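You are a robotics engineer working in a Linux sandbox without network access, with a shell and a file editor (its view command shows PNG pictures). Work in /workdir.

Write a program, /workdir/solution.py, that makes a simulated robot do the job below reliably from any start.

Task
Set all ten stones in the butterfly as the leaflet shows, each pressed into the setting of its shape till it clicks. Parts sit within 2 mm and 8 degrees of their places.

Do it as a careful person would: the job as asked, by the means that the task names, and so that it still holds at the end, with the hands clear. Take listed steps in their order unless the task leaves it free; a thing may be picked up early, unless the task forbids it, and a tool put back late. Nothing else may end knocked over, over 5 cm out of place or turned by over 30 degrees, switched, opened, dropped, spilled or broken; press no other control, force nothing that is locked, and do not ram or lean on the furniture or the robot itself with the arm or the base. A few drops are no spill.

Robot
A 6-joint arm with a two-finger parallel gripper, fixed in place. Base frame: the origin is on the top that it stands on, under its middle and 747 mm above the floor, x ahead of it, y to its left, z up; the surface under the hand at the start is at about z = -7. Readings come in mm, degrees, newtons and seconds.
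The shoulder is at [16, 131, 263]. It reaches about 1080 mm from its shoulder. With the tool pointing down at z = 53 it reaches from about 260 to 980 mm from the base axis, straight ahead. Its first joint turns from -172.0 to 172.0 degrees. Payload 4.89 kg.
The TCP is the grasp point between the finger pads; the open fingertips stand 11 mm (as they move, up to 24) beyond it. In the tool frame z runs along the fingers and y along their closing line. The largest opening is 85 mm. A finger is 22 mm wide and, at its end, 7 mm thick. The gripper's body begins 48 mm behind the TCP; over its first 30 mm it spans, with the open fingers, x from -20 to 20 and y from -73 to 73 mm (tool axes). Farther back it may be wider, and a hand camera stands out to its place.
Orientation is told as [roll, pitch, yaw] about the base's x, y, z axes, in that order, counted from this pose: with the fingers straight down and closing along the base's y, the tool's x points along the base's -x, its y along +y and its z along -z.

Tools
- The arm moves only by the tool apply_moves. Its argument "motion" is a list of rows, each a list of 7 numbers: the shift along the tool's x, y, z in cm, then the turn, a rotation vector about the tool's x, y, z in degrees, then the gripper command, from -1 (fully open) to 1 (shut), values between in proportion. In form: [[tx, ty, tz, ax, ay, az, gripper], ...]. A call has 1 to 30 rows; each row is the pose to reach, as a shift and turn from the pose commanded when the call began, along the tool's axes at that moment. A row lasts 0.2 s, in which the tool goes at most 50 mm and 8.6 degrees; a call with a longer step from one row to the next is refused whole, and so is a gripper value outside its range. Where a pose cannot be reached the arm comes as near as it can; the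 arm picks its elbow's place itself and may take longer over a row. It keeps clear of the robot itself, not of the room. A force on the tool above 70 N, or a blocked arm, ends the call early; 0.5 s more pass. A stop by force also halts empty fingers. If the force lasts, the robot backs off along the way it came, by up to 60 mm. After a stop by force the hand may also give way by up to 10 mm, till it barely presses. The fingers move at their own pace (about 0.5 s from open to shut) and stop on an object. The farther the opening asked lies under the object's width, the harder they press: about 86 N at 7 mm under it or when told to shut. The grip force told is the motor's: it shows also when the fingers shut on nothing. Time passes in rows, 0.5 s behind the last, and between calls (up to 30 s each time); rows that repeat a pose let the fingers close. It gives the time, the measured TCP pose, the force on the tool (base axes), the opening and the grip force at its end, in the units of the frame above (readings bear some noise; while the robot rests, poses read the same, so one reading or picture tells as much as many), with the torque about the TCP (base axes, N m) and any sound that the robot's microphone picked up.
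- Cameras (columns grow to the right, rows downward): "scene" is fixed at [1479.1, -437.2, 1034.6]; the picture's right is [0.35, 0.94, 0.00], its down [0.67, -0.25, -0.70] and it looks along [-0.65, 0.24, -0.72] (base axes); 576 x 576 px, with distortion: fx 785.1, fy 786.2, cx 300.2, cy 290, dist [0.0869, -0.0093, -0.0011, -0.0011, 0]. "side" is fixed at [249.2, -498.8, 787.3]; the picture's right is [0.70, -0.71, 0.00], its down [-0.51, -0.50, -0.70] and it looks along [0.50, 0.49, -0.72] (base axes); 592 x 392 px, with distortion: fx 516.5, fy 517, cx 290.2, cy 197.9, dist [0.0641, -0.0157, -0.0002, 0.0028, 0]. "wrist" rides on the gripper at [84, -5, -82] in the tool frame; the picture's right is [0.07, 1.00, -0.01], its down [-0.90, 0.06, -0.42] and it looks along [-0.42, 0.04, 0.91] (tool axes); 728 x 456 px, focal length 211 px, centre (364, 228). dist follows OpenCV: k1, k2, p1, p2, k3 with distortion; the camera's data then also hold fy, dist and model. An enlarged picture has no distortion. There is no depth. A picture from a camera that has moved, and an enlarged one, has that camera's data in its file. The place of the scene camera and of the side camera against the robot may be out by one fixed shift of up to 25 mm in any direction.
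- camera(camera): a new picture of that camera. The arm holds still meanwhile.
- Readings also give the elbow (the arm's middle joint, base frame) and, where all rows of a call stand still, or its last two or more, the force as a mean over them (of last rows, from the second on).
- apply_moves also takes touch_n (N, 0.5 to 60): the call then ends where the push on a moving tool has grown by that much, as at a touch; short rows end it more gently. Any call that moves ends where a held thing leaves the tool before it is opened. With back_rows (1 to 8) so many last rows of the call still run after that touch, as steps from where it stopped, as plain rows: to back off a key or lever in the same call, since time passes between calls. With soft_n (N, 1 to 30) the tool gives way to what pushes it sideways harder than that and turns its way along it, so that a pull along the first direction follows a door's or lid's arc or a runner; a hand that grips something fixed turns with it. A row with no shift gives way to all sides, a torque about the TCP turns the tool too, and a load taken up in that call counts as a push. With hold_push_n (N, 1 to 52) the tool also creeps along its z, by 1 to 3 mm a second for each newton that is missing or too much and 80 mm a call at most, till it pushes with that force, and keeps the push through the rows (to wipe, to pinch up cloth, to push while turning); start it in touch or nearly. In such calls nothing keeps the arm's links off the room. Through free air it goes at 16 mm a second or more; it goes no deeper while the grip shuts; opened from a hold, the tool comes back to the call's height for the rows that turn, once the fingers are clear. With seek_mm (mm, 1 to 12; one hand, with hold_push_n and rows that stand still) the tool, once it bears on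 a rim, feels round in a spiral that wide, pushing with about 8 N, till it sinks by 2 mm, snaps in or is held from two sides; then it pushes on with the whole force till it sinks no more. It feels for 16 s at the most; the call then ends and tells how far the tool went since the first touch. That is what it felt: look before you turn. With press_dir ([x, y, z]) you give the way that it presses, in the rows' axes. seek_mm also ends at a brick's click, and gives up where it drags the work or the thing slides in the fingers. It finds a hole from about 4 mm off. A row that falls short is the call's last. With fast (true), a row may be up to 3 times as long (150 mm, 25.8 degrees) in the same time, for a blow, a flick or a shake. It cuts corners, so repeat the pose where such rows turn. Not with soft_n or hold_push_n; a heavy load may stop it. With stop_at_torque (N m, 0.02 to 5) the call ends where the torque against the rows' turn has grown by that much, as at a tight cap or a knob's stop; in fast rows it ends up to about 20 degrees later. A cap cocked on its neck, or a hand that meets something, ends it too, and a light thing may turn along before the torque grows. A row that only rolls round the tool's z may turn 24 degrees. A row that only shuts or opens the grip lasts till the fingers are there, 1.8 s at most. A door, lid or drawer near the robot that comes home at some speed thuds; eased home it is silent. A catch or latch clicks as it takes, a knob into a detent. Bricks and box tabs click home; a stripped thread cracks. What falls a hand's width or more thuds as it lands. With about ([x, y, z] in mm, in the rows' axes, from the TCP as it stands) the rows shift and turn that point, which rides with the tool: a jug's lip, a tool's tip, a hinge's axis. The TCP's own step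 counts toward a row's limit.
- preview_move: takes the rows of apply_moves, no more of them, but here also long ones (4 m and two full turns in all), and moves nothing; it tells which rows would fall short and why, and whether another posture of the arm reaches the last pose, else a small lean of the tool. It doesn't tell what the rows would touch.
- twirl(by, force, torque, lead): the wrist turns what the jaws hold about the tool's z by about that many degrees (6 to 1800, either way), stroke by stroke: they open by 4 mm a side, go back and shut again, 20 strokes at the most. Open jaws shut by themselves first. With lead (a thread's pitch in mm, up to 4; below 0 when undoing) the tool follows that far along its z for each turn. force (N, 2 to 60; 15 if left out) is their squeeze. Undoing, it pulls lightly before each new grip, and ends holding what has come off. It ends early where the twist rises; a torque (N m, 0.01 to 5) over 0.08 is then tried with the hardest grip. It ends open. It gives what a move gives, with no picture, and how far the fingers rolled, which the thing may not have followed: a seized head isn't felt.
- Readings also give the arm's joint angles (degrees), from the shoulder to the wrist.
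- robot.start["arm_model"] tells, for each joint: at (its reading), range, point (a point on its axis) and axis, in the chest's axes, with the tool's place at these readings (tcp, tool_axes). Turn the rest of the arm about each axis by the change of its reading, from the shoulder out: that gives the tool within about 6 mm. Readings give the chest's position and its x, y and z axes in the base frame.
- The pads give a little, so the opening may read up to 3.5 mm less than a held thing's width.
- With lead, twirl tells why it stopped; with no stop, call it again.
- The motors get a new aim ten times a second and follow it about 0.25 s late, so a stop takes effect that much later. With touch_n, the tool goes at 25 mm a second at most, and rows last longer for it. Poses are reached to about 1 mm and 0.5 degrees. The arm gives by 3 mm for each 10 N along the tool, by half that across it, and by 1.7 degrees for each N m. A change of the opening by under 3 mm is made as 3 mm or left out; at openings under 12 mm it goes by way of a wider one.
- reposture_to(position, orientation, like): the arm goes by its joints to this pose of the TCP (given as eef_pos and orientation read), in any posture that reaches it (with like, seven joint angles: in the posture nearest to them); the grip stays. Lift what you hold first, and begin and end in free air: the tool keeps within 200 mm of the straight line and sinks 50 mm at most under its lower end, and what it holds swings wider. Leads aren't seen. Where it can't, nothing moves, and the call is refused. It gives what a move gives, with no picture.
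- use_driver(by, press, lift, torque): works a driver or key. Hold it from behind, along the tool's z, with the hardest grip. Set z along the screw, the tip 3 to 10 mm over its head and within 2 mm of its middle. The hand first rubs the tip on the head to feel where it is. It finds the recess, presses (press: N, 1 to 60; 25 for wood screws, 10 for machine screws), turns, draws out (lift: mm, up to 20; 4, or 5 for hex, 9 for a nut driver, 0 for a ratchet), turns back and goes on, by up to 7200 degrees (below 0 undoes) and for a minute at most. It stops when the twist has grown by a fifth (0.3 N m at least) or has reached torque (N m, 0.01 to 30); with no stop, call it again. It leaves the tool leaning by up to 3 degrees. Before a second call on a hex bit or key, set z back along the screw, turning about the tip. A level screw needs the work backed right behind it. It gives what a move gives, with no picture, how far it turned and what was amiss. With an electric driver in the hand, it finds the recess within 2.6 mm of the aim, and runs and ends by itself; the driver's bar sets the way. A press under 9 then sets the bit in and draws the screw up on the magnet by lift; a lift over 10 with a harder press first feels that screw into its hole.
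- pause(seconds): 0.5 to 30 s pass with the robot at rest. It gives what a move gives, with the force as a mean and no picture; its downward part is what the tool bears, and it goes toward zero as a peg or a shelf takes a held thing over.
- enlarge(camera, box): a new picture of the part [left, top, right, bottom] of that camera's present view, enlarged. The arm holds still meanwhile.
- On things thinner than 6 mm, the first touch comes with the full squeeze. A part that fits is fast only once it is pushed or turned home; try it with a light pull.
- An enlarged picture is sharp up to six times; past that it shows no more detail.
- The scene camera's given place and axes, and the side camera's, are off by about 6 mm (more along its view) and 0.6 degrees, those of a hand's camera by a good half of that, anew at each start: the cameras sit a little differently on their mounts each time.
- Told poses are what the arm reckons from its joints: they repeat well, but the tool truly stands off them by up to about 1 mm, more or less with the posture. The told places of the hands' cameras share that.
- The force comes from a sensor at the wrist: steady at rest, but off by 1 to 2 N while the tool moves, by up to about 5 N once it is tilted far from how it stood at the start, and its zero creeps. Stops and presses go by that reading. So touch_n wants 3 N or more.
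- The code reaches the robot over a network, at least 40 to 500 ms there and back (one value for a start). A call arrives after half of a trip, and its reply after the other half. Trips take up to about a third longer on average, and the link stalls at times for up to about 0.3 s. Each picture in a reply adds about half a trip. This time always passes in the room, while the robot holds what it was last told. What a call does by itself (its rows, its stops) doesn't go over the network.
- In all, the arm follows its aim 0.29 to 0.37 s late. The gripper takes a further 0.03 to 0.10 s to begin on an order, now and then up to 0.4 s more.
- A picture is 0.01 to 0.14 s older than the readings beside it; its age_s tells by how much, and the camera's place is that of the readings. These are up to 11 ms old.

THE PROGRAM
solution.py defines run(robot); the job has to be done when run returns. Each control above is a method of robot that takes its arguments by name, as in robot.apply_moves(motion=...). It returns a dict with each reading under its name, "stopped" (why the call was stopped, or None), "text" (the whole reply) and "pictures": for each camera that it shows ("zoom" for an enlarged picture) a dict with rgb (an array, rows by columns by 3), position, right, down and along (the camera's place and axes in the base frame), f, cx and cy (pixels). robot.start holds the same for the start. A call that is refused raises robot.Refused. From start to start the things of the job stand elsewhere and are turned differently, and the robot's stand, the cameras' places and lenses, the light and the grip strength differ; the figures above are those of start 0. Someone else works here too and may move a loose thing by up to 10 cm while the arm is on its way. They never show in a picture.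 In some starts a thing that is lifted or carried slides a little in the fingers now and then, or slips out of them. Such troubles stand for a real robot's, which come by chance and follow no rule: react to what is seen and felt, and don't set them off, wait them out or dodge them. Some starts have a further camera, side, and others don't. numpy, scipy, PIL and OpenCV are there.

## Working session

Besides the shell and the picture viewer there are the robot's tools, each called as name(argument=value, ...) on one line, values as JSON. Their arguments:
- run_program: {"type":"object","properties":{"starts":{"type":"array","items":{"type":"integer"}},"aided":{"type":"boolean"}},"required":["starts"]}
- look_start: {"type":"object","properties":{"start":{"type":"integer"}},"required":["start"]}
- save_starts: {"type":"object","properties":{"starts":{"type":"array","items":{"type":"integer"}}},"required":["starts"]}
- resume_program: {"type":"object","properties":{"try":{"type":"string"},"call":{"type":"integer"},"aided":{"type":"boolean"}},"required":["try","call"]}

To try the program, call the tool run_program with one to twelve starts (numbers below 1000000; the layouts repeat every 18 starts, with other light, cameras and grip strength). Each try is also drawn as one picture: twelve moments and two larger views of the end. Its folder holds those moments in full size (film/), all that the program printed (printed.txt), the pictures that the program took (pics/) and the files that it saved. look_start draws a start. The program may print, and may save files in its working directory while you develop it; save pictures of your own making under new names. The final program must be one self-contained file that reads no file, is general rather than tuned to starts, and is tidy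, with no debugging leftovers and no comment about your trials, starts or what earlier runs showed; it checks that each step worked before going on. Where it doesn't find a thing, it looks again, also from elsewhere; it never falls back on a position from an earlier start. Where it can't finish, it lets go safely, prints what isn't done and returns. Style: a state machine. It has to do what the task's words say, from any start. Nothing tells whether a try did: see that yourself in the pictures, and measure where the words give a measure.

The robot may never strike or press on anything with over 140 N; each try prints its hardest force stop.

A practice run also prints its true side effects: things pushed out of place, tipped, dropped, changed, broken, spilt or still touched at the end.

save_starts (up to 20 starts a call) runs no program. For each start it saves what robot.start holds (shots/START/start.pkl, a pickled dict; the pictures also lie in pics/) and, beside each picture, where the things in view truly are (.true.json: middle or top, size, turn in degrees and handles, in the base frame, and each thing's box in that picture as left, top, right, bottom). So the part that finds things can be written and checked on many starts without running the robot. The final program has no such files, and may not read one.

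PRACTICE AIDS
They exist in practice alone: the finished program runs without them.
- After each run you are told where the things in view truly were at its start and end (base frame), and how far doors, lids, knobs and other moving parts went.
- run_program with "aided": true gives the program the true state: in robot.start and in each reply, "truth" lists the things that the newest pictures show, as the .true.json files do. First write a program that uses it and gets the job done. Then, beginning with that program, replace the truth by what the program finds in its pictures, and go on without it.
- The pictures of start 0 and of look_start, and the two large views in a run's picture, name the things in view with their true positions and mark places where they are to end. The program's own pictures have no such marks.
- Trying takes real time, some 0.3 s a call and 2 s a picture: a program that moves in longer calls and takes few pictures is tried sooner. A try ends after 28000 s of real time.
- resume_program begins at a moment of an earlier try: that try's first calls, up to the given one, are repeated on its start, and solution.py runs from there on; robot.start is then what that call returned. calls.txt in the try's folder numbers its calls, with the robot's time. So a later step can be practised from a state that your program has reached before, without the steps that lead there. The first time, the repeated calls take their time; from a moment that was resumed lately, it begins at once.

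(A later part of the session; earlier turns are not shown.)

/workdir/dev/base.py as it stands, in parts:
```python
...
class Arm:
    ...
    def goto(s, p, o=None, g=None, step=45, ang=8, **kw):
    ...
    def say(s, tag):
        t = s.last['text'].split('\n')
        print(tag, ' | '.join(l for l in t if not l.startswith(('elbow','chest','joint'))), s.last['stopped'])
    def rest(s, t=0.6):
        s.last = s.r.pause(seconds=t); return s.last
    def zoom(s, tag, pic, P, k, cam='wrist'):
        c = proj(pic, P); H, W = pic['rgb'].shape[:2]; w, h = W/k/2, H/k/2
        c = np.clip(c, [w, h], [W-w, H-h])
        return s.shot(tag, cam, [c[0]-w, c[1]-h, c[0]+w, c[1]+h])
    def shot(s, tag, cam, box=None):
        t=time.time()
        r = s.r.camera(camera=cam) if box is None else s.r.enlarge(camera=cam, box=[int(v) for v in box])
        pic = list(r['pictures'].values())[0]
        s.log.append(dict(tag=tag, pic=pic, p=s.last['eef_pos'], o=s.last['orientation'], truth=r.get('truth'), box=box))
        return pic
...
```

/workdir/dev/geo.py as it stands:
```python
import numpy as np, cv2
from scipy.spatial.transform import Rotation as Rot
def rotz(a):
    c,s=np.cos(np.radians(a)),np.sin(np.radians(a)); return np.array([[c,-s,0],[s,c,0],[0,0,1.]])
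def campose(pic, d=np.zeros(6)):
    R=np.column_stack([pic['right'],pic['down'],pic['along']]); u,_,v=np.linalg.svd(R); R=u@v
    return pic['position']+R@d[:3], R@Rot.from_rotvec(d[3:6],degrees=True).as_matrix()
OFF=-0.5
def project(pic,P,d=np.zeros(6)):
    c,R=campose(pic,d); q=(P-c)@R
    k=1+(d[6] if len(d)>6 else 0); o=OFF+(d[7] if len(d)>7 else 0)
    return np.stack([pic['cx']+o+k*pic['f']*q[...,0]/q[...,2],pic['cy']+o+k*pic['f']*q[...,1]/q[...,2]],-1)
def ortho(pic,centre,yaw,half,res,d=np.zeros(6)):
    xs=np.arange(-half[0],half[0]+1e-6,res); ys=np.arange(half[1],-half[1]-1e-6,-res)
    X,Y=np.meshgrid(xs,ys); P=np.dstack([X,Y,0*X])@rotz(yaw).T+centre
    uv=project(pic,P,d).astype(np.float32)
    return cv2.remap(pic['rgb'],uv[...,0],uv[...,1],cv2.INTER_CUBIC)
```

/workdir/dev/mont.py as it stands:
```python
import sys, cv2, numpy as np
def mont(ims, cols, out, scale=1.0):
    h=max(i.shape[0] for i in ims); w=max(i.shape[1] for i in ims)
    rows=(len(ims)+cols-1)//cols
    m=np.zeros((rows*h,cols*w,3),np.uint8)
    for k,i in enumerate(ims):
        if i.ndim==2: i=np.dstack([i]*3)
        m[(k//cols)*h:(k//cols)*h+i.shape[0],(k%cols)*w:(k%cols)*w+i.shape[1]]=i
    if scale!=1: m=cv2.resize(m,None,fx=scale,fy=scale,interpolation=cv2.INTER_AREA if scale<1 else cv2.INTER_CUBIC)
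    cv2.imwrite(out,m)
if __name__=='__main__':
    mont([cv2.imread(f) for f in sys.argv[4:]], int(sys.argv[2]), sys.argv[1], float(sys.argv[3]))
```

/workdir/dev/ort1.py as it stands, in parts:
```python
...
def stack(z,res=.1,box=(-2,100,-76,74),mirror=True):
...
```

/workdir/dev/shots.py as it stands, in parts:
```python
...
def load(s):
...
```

View /workdir/dev/m1.png

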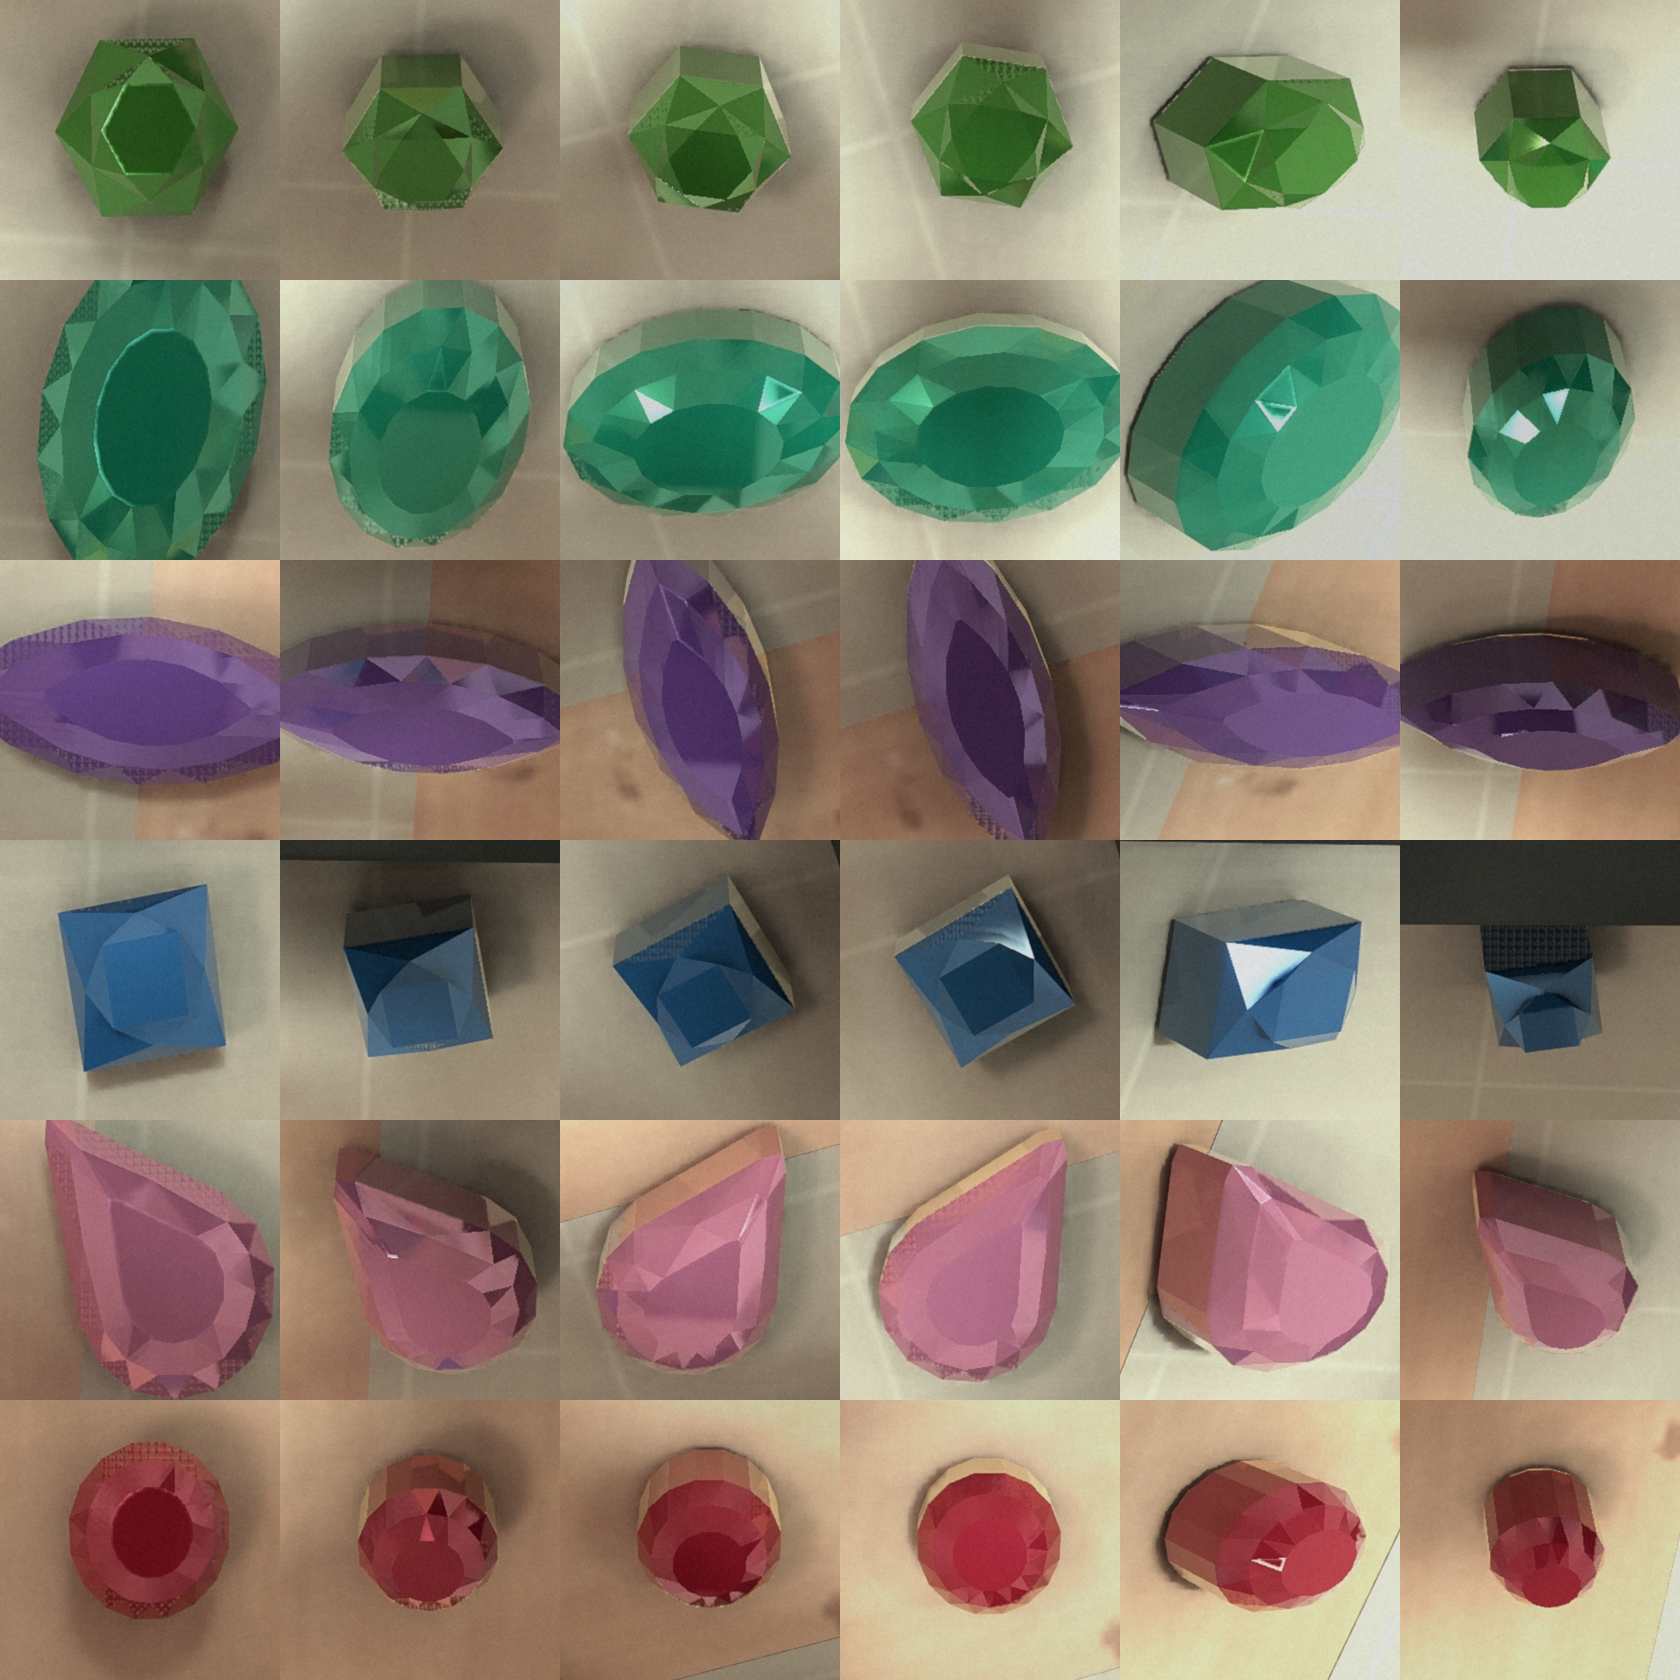

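```bash
cd /workdir/dev; cat > stone1.py <<'EOF'
import pickle
from geo import *
from mont import mont
from scipy.optimize import minimize
from scipy.ndimage import map_coordinates
x,per=pickle.load(open('x1.pkl','rb')); D=x[:8]; S=111.11/110
L=[l for l in pickle.load(open('../runs/009_start0/log.pkl','rb')) if l['tag']!='full']
def ring(n,a,b): t=np.arange(n)*2*np.pi/n; return np.c_[a*np.cos(t),b*np.sin(t)]
t=np.radians(np.linspace(154,386,10))
yy=np.linspace(-20,20,7); xx=7.5*(1-(yy/20)**2)
SH=dict(hexagon=ring(6,9,9),oval=ring(16,16,11),round=ring(16,8,8),square=ring(4,10.3,10.3),long=np.r_[np.c_[xx,yy][:-1],-np.c_[xx,yy][:-1]],drop=np.r_[np.c_[10*np.cos(t),10*np.sin(t)-5],[[1.7,12.8],[0,14.5],[-1.7,12.8]]])
def score(ls,poly,z,pose,w=1.,near=False):
    R=rotz(pose[2]); V=np.c_[poly*S,np.zeros(len(poly))]@R.T+[pose[0],pose[1],z]; tot=0
    for l in ls:
        uv=project(l['pic'],V,D); d=np.roll(uv,-1,0)-uv; ln=np.linalg.norm(d,axis=1); n=np.c_[d[:,1],-d[:,0]]/ln[:,None]
        q=uv[:,None]+d[:,None]*np.linspace(.1,.9,12)[None,:,None]
        f=lambda q:np.stack([map_coordinates(l['g'][...,c],[q[...,1],q[...,0]],order=1) for c in range(3)],-1)
        g=np.linalg.norm(f(q+w*n[:,None])-f(q-w*n[:,None]),axis=-1).mean(1)
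        tot+=(np.sqrt(g)*ln).sum()/ln.sum()
    return tot/len(ls)
out=[]
for tag in dict.fromkeys(l['tag'] for l in L):
    ls=[l for l in L if l['tag']==tag]; name,i=tag.split('_'); T=pickle.load(open('../runs/006_start0/log.pkl','rb'))[0]['truth'] if 0 else None
    import json; T=json.load(open('../shots/0/pics/000_scene.true.json'))['things'][int(i)]
    ls=[l for k,l in enumerate(ls) if k not in (4,5)]
    poly=SH[name]; p=np.array([*T['centre'][:2],T['yaw'],2.])
    for sg in (5,3,1.5,1):
        for l in ls: l['g']=cv2.GaussianBlur(l['pic']['rgb'].astype(np.float32),(0,0),sg)
        r=minimize(lambda p:-score(ls,poly,p[3],p,sg),p,method='Nelder-Mead',options=dict(initial_simplex=p+np.r_[np.zeros((1,4)),np.diag([.3,.3,1,.5])],xatol=.01,fatol=1e-3)); p=r.x
    zs=np.arange(4,9,.1); zt=zs[np.argmax([score(ls,poly*.5+(poly.mean(0)*.5 if name=='drop' else 0),z,p) for z in zs])]
    zs=np.arange(-9,-4,.1); zb=zs[np.argmax([score(ls,poly,z,p) for z in zs])]
    print(tag,T['centre'],T['yaw'],np.round(p,2),round(-r.fun,2),'top',zt,'base',zb)
    acc=0
    for l in ls:
        q=minimize(lambda q:-score([l],poly,p[3],q),p[:3],method='Nelder-Mead',options=dict(initial_simplex=p[:3]+np.r_[np.zeros((1,3)),np.diag([.1,.1,.5])])).x
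        print('    ',np.round(q-p[:3],2))
        acc=acc+ortho(l['pic'],np.array([q[0],q[1],p[3]]),q[2],(22*S,22*S),.08*S,D).astype(float)
    o=(acc/len(ls)*1.3).clip(0,255).astype(np.uint8)[:,:,::-1].copy()
    for v in poly: cv2.circle(o,(int(round((v[0]+22)/.08)),int(round((22-v[1])/.08))),1,(255,255,255),-1)
    out.append(o)
mont(out,3,'m1.png')
EOF
python3 stone1.py
```

```text
hexagon_2 [515.0, -77.0, 0.0] 95.0 [514.79 -77.64  94.99   2.66] 5.06 top 7.399999999999988 base -5.600000000000012
     [ 0.09 -0.05  0.21]
     [ 0.14  0.06 -0.3 ]
     [0.02 0.16 0.03]
     [-0.13 -0.16  0.6 ]
     [0.03 0.11 0.35]
     [-0.04  0.07  0.16]
oval_4 [564.0, -5.0, 0.0] -10.0 [564.26  -4.84  -9.62   3.07] 5.69 top 7.699999999999987 base -5.400000000000013
     [ 0.21 -0.17 -0.12]
     [-0.05 -0.01 -0.4 ]
     [-0.05  0.05  0.03]
     [ 0.01  0.07 -0.08]
     [ 0.1   0.   -0.02]
     [-0.09 -0.02 -0.03]
long_1 [801.0, 130.0, 0.0] -180.0 [ 801.18  128.64 -177.79    2.8 ] 3.88 top 8.899999999999983 base -5.800000000000011
     [ 0.35 -0.19 -0.99]
     [-0.    0.12  0.03]
     [ 0.06  0.1  -0.01]
     [-0.23 -0.01 -0.15]
square_9 [896.0, -18.0, 0.0] 149.0 [896.31 -18.63 148.65   3.1 ] 5.59 top 7.599999999999987 base -5.500000000000012
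     [ 0.06 -0.03  0.39]
     [ 0.2   0.03 -1.48]
     [ 0.01 -0.16  0.01]
     [0.03 0.09 0.19]
     [-0.11 -0.07  0.63]
     [-0.01 -0.01  0.17]
drop_5 [811.0, -174.0, 0.0] 134.0 [ 810.82 -174.64  132.68    2.84] 3.91 top 7.699999999999987 base -5.300000000000013
     [-0.   -0.13  0.47]
     [-0.09 -0.25  1.31]
     [ 0.03 -0.16  1.14]
     [-0.12  0.13  1.43]
     [0.06 0.1  0.25]
     [-0.21 -0.02  0.13]
round_8 [706.0, -203.0, 0.0] 107.0 [ 706.01 -203.12  108.74    2.88] 4.86 top 7.499999999999988 base -5.500000000000012
     [ 0.1  -0.16  0.57]
     [-0.05  0.19  0.39]
     [-0.12 -0.1   0.43]
     [ 0.09  0.22 -0.58]
     [ 0.03 -0.11 -0.91]
     [-0.08 -0.18 -0.12]
```

View /workdir/dev/m1.png

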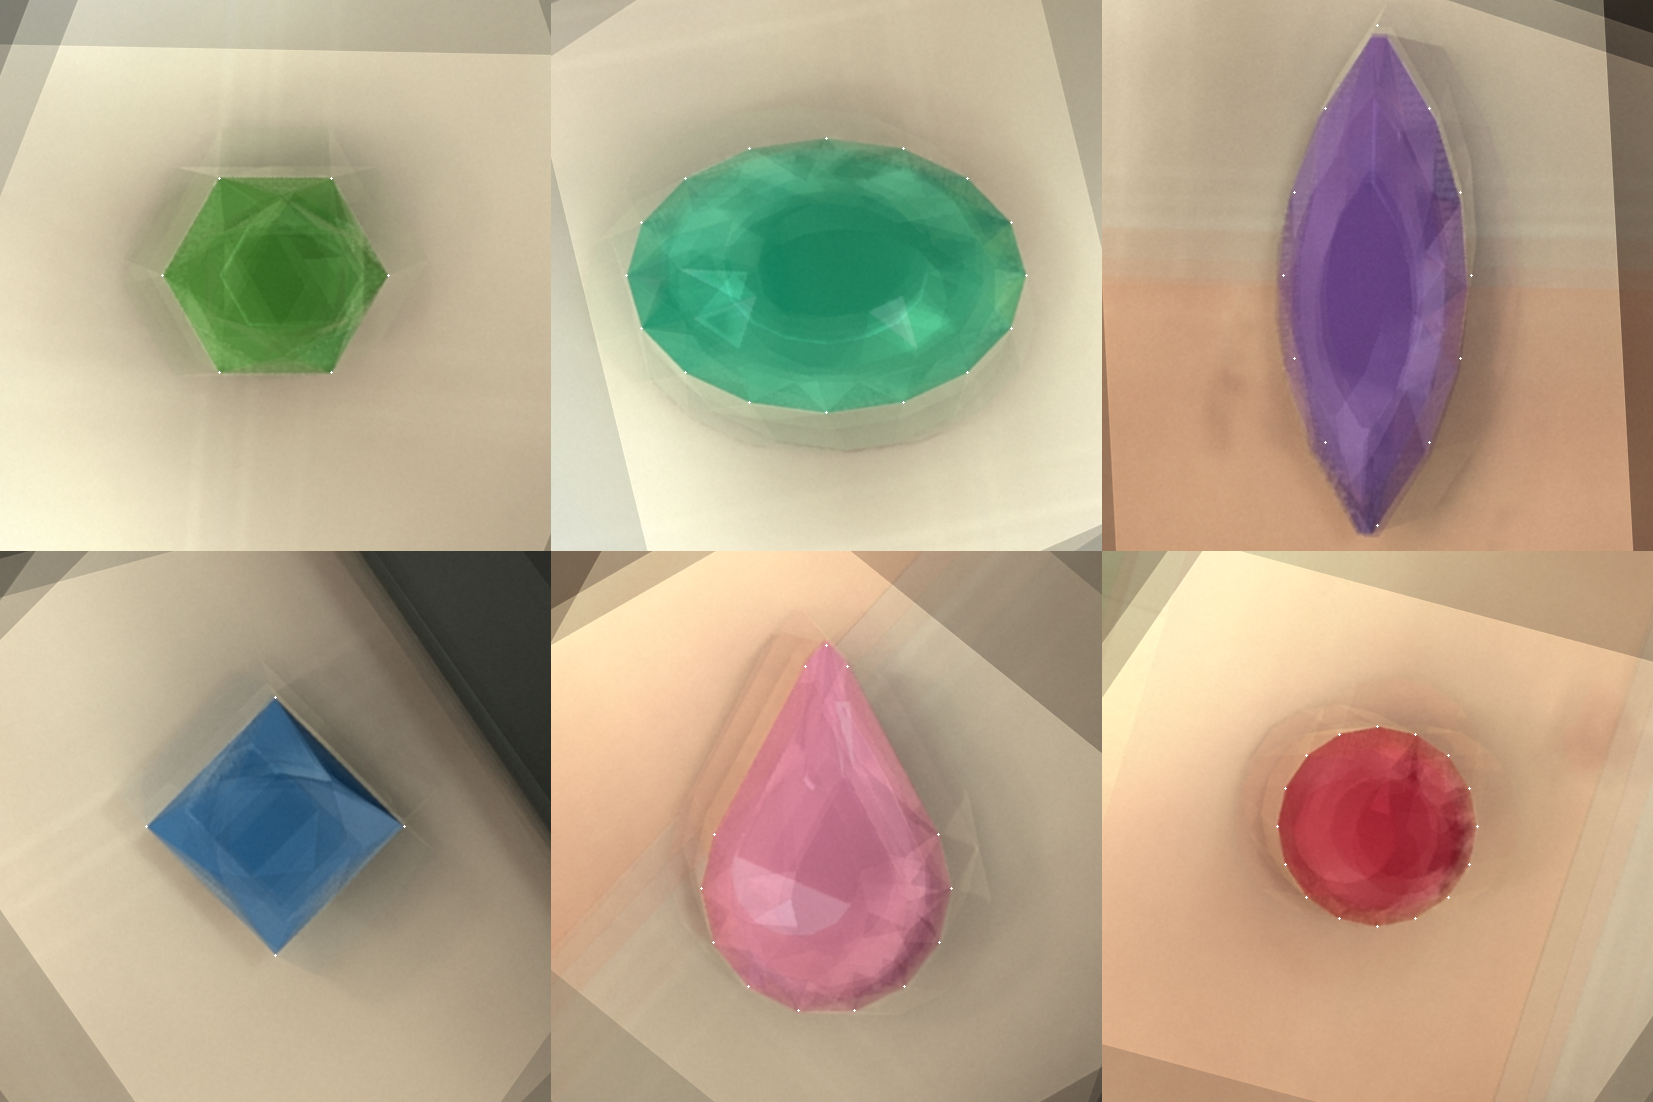

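```bash
cd /workdir/dev; cat > stone2.py <<'EOF'
exec(open('stone1.py').read().split('out=[]')[0])
def longp(m): q=np.array([[m[0],0],[m[1],6.67],[m[2],13.33],[m[3],m[4]]]); h=np.r_[(q*[1,-1])[:0:-1],q]; return np.r_[h,-h]
def dropp(m):
    t=np.radians(np.linspace(-90+116/9,26,5)); h=np.r_[np.c_[m[0]*np.cos(t),m[0]*np.sin(t)-5],[[m[1],m[2]]]]
    return np.r_[h,[[0,m[3]]],(h*[-1,1])[::-1]]
out=[]
for tag,f,m,p in (('long_1',longp,[7.5,6.7,4.4,.7,20],[801.2,129.5,-179.8,2.9]),('drop_5',dropp,[10,1.9,13,15],[810.8,-174.6,133.7,2.9]),('square_9',lambda m:ring(4,m[0],m[0]),[10.3],[896.3,-18.6,148.7,3])):
    ls=[l for l in L if l['tag']==tag]; ls=[l for k,l in enumerate(ls) if k not in (4,5)]; m=np.array(m,float); p=np.array(p); Q=[p[:3].copy() for l in ls]
    for sg in (2.5,1.5,1,1,1):
        for l in ls: l['g']=cv2.GaussianBlur(l['pic']['rgb'].astype(np.float32),(0,0),sg)
        Q=[minimize(lambda q:-score([l],f(m),p[3],q,sg),q,method='Nelder-Mead',options=dict(initial_simplex=q+np.r_[np.zeros((1,3)),np.diag([.1,.1,.5])])).x for l,q in zip(ls,Q)]
        m=minimize(lambda m:-sum(score([l],f(m),p[3],q,sg) for l,q in zip(ls,Q)),m,method='Nelder-Mead',options=dict(initial_simplex=m+np.r_[np.zeros((1,len(m))),np.eye(len(m))*.1],xatol=.01,fatol=1e-3)).x
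    print(tag,np.round(m,2),np.round(Q,2).tolist(),np.round(f(m),2).tolist())
    o=(sum(ortho(l['pic'],np.array([q[0],q[1],p[3]]),q[2],(14*S,22*S),.05*S,D).astype(float) for l,q in zip(ls,Q))/len(ls)*1.3).clip(0,255).astype(np.uint8)[:,:,::-1].copy()
    for v in f(m): cv2.circle(o,(int(round((v[0]+14)/.05)),int(round((22-v[1])/.05))),1,(255,255,255),-1)
    out.append(o); SH[tag.split('_')[0]]=f(m)
mont(out,3,'m1.png')
B=cv2.GaussianBlur(cv2.imread('bez.png')[...,0].astype(np.float32),(0,0),4)
for n,c in dict(long=(0,-8),hexagon=(0,32),oval=(41,19),drop=(34,-28),round=(73,47),square=(65,-52)).items():
    V=SH[n]; d=np.roll(V,-1,0)-V; ln=np.linalg.norm(d,axis=1); nn=np.c_[d[:,1],-d[:,0]]/ln[:,None]
    def sc(p):
        q=(V+nn*p[3])[:,None]+d[:,None]*np.linspace(.05,.95,12)[None,:,None]; q=q@rotz(p[2])[:2,:2].T+p[:2]
        return -(map_coordinates(B,[(62-q[...,1])/.08,(q[...,0]+14)/.08],order=1).mean(1)*ln).sum()
    p=np.array([*c,0,1.3]); print(n,np.round(minimize(sc,p,method='Nelder-Mead',options=dict(initial_simplex=p+np.r_[np.zeros((1,4)),np.eye(4)*.1])).x,2))
EOF
python3 stone2.py
```

```text
long_1 [ 7.59  6.9   4.71  0.59 19.98] [[801.72, 129.43, -179.61], [801.51, 129.43, -179.45], [801.61, 129.37, -179.62], [801.4, 129.44, -179.48]] [[0.59, -19.98], [4.71, -13.33], [6.9, -6.67], [7.59, 0.0], [6.9, 6.67], [4.71, 13.33], [0.59, 19.98], [-0.59, 19.98], [-4.71, 13.33], [-6.9, 6.67], [-7.59, -0.0], [-6.9, -6.67], [-4.71, -13.33], [-0.59, -19.98]]
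drop_5 [10.    1.31 13.84 14.93] [[810.85, -174.78, 133.59], [810.8, -174.8, 133.78], [810.87, -174.78, 133.57], [810.69, -174.48, 133.43], [810.99, -174.38, 132.8], [810.8, -174.37, 133.75]] [[2.23, -14.75], [6.25, -12.81], [9.02, -9.32], [10.0, -4.96], [8.99, -0.61], [1.31, 13.84], [0.0, 14.93], [-1.31, 13.84], [-8.99, -0.61], [-10.0, -4.96], [-9.02, -9.32], [-6.25, -12.81], [-2.23, -14.75]]
square_9 [10.3] [[896.36, -18.66, 149.06], [896.59, -18.59, 147.2], [896.33, -18.73, 148.67], [896.34, -18.51, 148.79], [896.21, -18.74, 149.28], [896.29, -18.59, 148.82]] [[10.3, 0.0], [0.0, 10.3], [-10.3, 0.0], [-0.0, -10.3]]
long [-0.   -7.95 -0.01  1.34]
hexagon [-0.   32.14 -0.    1.31]
oval [41.07 19.11  0.06  1.32]
drop [ 3.404e+01 -2.801e+01 -1.000e-02  1.320e+00]
round [73.1  47.12 -0.16  1.31]
square [ 6.509e+01 -5.201e+01  4.000e-02  1.340e+00]
```

View /workdir/dev/m1.png

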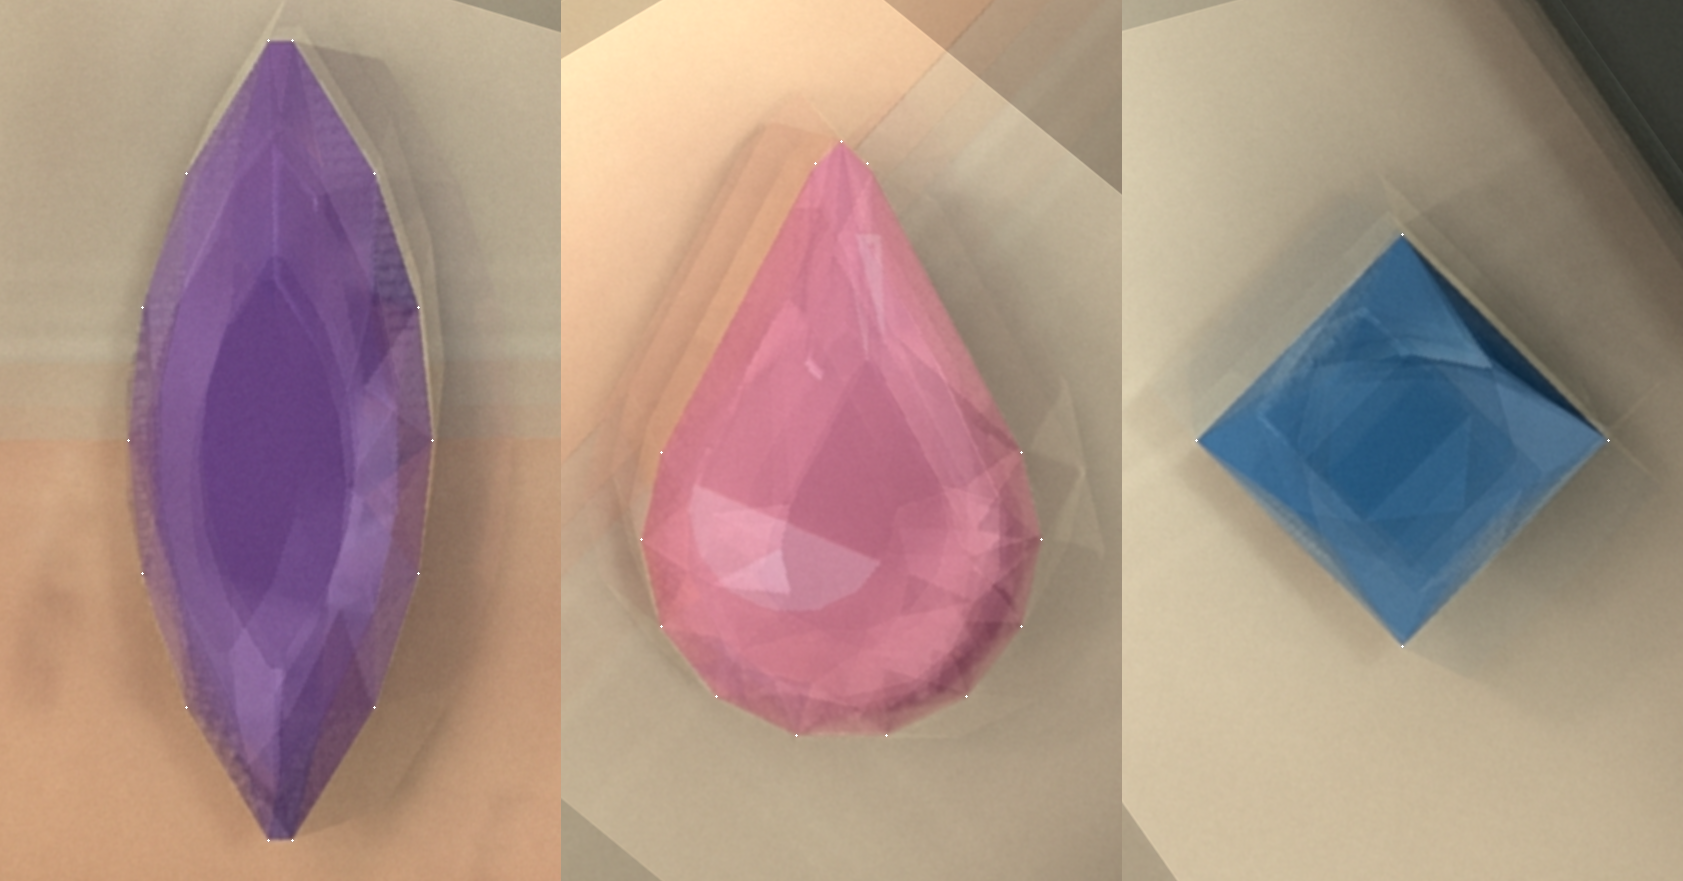

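```bash
cd /workdir && cat dev/base.py > solution.py; cat >> solution.py <<'EOF'
def rz(a): return Rot.from_euler('z', a, degrees=True).as_matrix()
def run(robot):
    a = Arm(robot); S = 1.0114
    a.goto([500, 0, 327])
    PC = np.array([726.8, -19.8, 0]); PY = -177.14
    def fine(p, yaw):
        a.goto(p+[0,0,1], [0,0,yaw])
        for k in range(8):
            a.goto(p+[0,0,.7*(k%2)]); e = np.array(a.last['eef_pos']) - p
            if np.hypot(*e[:2]) < .2: break
        print('fine', k, e.round(2))
    def touch(tag, p, z0):
        a.goto([*p[:2], 70],[0,0,0], g=1); a.goto([*p[:2], z0]); a.rest()
        a.last = robot.apply_moves(motion=[[0,0,0.04*k,0,0,0,a.g] for k in range(1,26)], touch_n=4); a.p[2] = a.last['eef_pos'][2]; a.rest(); a.say('touch '+tag); a.goto([*p[:2], 70])
    touch('table', [600,-150], 22); touch('gold', PC+rz(PY)@[41*S,19*S,0], 39); touch('bezel', PC+rz(PY)@[0,32*S,0], 43); touch('dark', PC+rz(PY)@[0,-60*S,0], 37); touch('stone', [564.3,-4.8], 36)
    jobs = [('long',[801.55,129.4],-179.55,90,[0,-8],15,(0,0)), ('hex',[514.8,-77.6],95,-120,[0,32],15.6,(0,0)), ('oval',[564.26,-4.84],-9.62,0,[41,19],22,(0,0)),
            ('drop',[810.8,-174.6],133.6,-90,[34,-28],20,(0,0)), ('round',[706,-203.1],108.7,-101.25,[73,47],16,(1.0,0)), ('square',[896.3,-18.63],148.8,-135,[65,-52],14.6,(1.5,1))]
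    for j,(name, xy, yaw, rel, seat, w, err) in enumerate(jobs):
        off = np.array([0,-5*S,0]) if name=='drop' else np.zeros(3)
        p = np.r_[xy, 22.6] + rz(yaw) @ off; gy = yaw + rel
        a.goto(p+[0,0,50], [0,0,gy], 1-(w+12)/42.5); fine(p, gy); a.say(name+' down')
        pic = a.shot('full','wrist'); a.zoom(name+'_open', pic, a.p-[0,0,22], 5)
        a.goto(a.p, g=1); a.say('closed'); a.zoom(name+'_closed', pic, a.p-[0,0,22], 5)
        z = a.last['eef_pos'][2]
        a.goto(p+[0,0,50]); a.rest(); a.say('lifted'); pic = a.shot('full','wrist'); a.zoom(name+'_lifted', pic, a.p-[0,0,22], 5)
        py = (PY + rel + 180) % 360 - 180
        if name != 'drop': py = (py + 90) % 180 - 90
        q = PC + rz(PY) @ (np.r_[seat,0]*S + off) + [*err, z + 16.4 + 4.3 + 2]
        a.goto([*q[:2], a.p[2]], [0,0,py]); fine(q, py); a.rest(); pic = a.shot('full','wrist'); a.zoom(name+'_hover', pic, a.p-[0,0,22], 5); a.zoom(name+'_hoverw', pic, a.p-[0,0,22], 2)
        print(a.log[-1]['truth'][0])
        if j < 2:
            for k in range(22):
                a.goto(a.p-[0,0,1]); a.say('  step %.1f'%a.p[2])
        elif j < 4:
            for f in (5, 30):
                a.last = robot.apply_moves(motion=[[0,0,0,0,0,0,1]]*10, hold_push_n=f); a.say('push %s'%f)
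        else:
            a.last = robot.apply_moves(motion=[[0,0,0,0,0,0,1]]*10, hold_push_n=5); a.say('push')
            a.last = robot.apply_moves(motion=[[0,0,0,0,0,0,1]]*10, hold_push_n=30, seek_mm=3); a.say('seek')
        a.rest(); a.say('rest')
        pic = a.shot('full','wrist'); a.zoom(name+'_in', pic, np.array(a.last['eef_pos'])-[0,0,22], 5)
        back = a.last['wrist_force'][2]*.3
        a.last = robot.apply_moves(motion=[[0,0,-back/10,0,0,0,1]]*3); a.say('unload')
        a.g = 1-(w+8)/42.5
        a.last = robot.apply_moves(motion=[[0,0,0,0,0,0,a.g]]*2); a.say('open')
        a.last = robot.apply_moves(motion=[[0,0,-3,0,0,0,a.g]]*2); a.rest(); a.say('up'); a.p = np.array(a.last['eef_pos'])
        pic = a.shot('full','wrist'); a.zoom(name+'_done', pic, a.p-[0,0,52], 5)
        print([t for t in a.log[-1]['truth'] if t['name'].startswith(name) or 'plaque' in t['name']])
    pickle.dump(a.log, open('log.pkl', 'wb'))
EOF
```

```text
(no output)
```

run_program(starts=[0], aided=true)

```text
start 0: the program crashed; ended at 87 s after 72 calls; force stops 0; side effects: bf long0 is still touched; picture: runs/010_start0/film.png
truly, at the start (base frame, mm): butterfly plaque middle [727.0, -20.0, 3.0], turned -177.0 degrees; long stone middle [801.0, 130.0, 0.0], turned -180.0 degrees; hexagon stone middle [515.0, -77.0, 0.0], turned 95.0 degrees; oval stone middle [944.0, -179.0, 0.0], turned -170.0 degrees; oval stone middle [564.0, -5.0, 0.0], turned -10.0 degrees; drop stone middle [811.0, -174.0, 0.0], turned 134.0 degrees; drop stone middle [500.0, 110.0, 0.0], turned 4.0 degrees; round stone middle [441.0, -12.0, 0.0], turned -83.0 degrees; round stone middle [706.0, -203.0, 0.0], turned 107.0 degrees; square stone middle [896.0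, -18.0, 0.0], turned 149.0 degrees; square stone middle [903.0, -158.0, 0.0], turned -48.0 degrees; leaflet middle [615.0, 265.0, 119.0], turned 2.0 degrees; candle middle [325.0, 211.0, 42.0], turned 2.0 degrees; fish figure middle [356.0, 146.0, 26.0], turned 2.0 degrees; toadstool figure middle [359.0, 76.0, 29.0], turned 2.0 degrees; candle middle [251.0, 208.0, 42.0], turned 2.0 degrees
truly, at the end (base frame, mm): butterfly plaque middle [734.0, -70.0, 3.0], turned -177.0 degrees; long stone middle [726.0, -11.0, 14.0], turned -177.0 degrees; hexagon stone middle [515.0, -77.0, 0.0], turned 95.0 degrees; oval stone middle [944.0, -179.0, 0.0], turned -170.0 degrees; oval stone middle [564.0, -5.0, 0.0], turned -10.0 degrees; drop stone middle [811.0, -174.0, 0.0], turned 134.0 degrees; drop stone middle [500.0, 110.0, 0.0], turned 4.0 degrees; round stone middle [441.0, -12.0, 0.0], turned -83.0 degrees; round stone middle [706.0, -203.0, 0.0], turned 107.0 degrees; square stone middle [896.0, -18.0, 0.0], turned 149.0 degrees; square stone middle [903.0, -158.0, 0.0], turned -48.0 degrees; leaflet middle [615.0, 265.0, 119.0], turned 2.0 degrees; toadstool figure middle [359.0, 76.0, 29.0], turned 2.0 degrees; fish figure middle [356.0, 146.0, 26.0], turned 2.0 degrees; lab beaker middle [333.0, -116.0, 41.0], turned 89.0 degrees; candle cup middle [296.0, 4.0, 17.0], turned 2.0 degrees
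 | ft_torque: [0.02, 0.06, 0.01] | gripper_width: 15.2 | gripper_force: 85.8 None
  step 39.9 clock: 79.9 | eef_pos: [726.4, -12.0, 40.2] | orientation: [-0.1, 0.1, -87.3] | wrist_force: [0.3, -0.4, 0.3] | ft_torque: [0.05, 0.05, 0.0] | gripper_width: 15.2 | gripper_force: 85.9 None
  step 38.9 clock: 80.8 | eef_pos: [726.5, -11.9, 39.0] | orientation: [-0.1, 0.1, -87.3] | wrist_force: [-0.1, -0.4, 0.2] | ft_torque: [0.05, 0.0, 0.0] | gripper_width: 15.2 | gripper_force: 86.0 None
  step 37.9 clock: 81.7 | eef_pos: [726.3, -11.9, 38.0] | orientation: [-0.1, 0.1, -87.3] | wrist_force: [-0.3, -0.4, 0.1] | ft_torque: [0.08, -0.05, 0.0] | gripper_width: 15.2 | gripper_force: 85.5 None
  step 36.9 clock: 82.5 | eef_pos: [726.3, -11.9, 37.6] | orientation: [0.0, 0.1, -87.3] | wrist_force: [-0.8, -0.7, 1.7] | ft_torque: [0.13, -0.12, 0.0] | gripper_width: 15.2 | gripper_force: 85.6 None
  step 35.9 clock: 83.4 | eef_pos: [726.3, -11.9, 37.6] | orientation: [0.0, 0.1, -87.3] | wrist_force: [-1.9, -0.3, 5.3] | ft_torque: [0.09, -0.08, 0.0] | gripper_width: 15.2 | gripper_force: 85.4 None
  step 34.9 clock: 84.3 | eef_pos: [726.4, -11.9, 37.6] | orientation: [0.0, 0.1, -87.3] | wrist_force: [-2.6, -0.5, 7.6] | ft_torque: [0.15, -0.04, 0.0] | gripper_width: 15.2 | gripper_force: 85.5 None
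  step 33.9 clock: 85.2 | eef_pos: [726.4, -11.9, 37.6] | orientation: [0.0, 0.1, -87.3] | wrist_force: [-3.8, -0.2, 9.7] | ft_torque: [0.11, -0.07, -0.01] | gripper_width: 15.2 | gripper_force: 85.5 None
  step 32.9 clock: 86.0 | eef_pos: [726.4, -11.9, 37.6] | orientation: [0.0, 0.1, -87.3] | wrist_force: [-4.4, 0.3, 12.2] | ft_torque: [0.08, -0.05, 0.0] | gripper_width: 15.2 | gripper_force: 85.5 None
OFF clock: 86.9 | eef_pos: [726.4, -11.9, 37.6] | orientation: [0.0, 0.1, -87.3] | wrist_force: [-5.4, 0.2, 14.5] | ft_torque: [0.11, -0.06, 0.0] | gripper_width: 15.2 | gripper_force: 85.3 None
Traceback (most recent call last):
  File "solution.py", line 76, in run
    a.goto(a.p-[0,0,1]); a.say('  step %.1f'%a.p[2])
    ~~~~~~^^^^^^^^^^^^^
  File "solution.py", line 24, in goto
    s.say('OFF'); pickle.dump(s.log, open('log.pkl', 'wb')); raise RuntimeError('off')
                                                             ^^^^^^^^^^^^^^^^^^^^^^^^^
RuntimeError: off
```

```bash
cd /workdir && cat runs/010_start0/printed.txt | sed 's/ft_torque[^|]*|//; s/clock[^|]*|//; s/mean force[^|]*|//; s/eef_pos: //; s/orientation: //; s/wrist_force: //; s/gripper_//g; s/ None$//; s/, /,/g' | cut -c1-330 | awk '!/step/ || NR%2==0 || /sound|click/' | head -64
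```

```text
touch table  [599.9,-150.5,16.9] | [0.0,-0.2,0.0] | [-0.2,-0.3,0.8] |   width: 0.0 | force: 68.7
touch gold  [686.7,-41.2,37.6] | [0.1,0.0,0.0] | [-1.0,-1.4,0.5] |   width: 0.0 | force: 68.9
touch bezel  [729.0,-52.1,37.5] | [0.1,0.0,0.0] | [-0.2,-0.9,0.0] |   width: 0.0 | force: 68.0
touch dark  [724.5,40.3,26.4] | [0.1,0.0,0.0] | [-0.1,-0.5,0.8] |   width: 0.0 | force: 68.2
touch stone  [564.5,-4.4,31.0] | [0.1,0.0,0.0] | [-0.6,-0.3,0.9] |   width: 0.0 | force: 68.5
fine 1 [ 0.05 -0.1   1.  ]
long down  [801.6,129.3,23.6] | [0.2,0.0,-89.6] | [-0.3,-0.1,0.2] |  width: 26.8 | force: 0.2
closed  [801.6,129.3,23.5] | [0.1,0.0,-89.6] | [-0.1,-0.5,0.2] |   width: 15.2 | force: 85.8
lifted  [801.8,129.1,72.3] | [0.1,0.0,-89.6] | [-0.5,-0.1,-0.1] |   width: 15.2 | force: 85.6
fine 7 [ 0.   -0.28  0.5 ]
{'name': 'butterfly plaque','centre': [734.0,-70.0,3.0],'size': [222.0,172.0,21.0],'yaw': -177.0,'tilt': 0,'foot_top_z': [-7.0,14.0]}
  step 45.9  [726.2,-11.9,45.5] | [-0.1,0.1,-87.3] | [-0.1,-0.4,-0.4] |  width: 15.2 | force: 86.0
  step 43.9  [726.3,-12.0,43.3] | [-0.1,0.1,-87.3] | [0.4,-0.6,0.0] |  width: 15.2 | force: 85.6
  step 41.9  [726.3,-12.0,42.3] | [-0.1,0.1,-87.3] | [-0.1,-0.9,0.2] |  width: 15.2 | force: 85.5
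  step 39.9  [726.4,-12.0,40.2] | [-0.1,0.1,-87.3] | [0.3,-0.4,0.3] |  width: 15.2 | force: 85.9
  step 37.9  [726.3,-11.9,38.0] | [-0.1,0.1,-87.3] | [-0.3,-0.4,0.1] |  width: 15.2 | force: 85.5
  step 35.9  [726.3,-11.9,37.6] | [0.0,0.1,-87.3] | [-1.9,-0.3,5.3] |  width: 15.2 | force: 85.4
  step 33.9  [726.4,-11.9,37.6] | [0.0,0.1,-87.3] | [-3.8,-0.2,9.7] |  width: 15.2 | force: 85.5
OFF  [726.4,-11.9,37.6] | [0.0,0.1,-87.3] | [-5.4,0.2,14.5] |  width: 15.2 | force: 85.3
Traceback (most recent call last):
  File "solution.py",line 76,in run
  File "solution.py",line 24,in goto
    s.say('OFF'); pickle.dump(s.log,open('log.pkl','wb')); raise RuntimeError('off')
                                                             ^^^^^^^^^^^^^^^^^^^^^^^^^
RuntimeError: off
```

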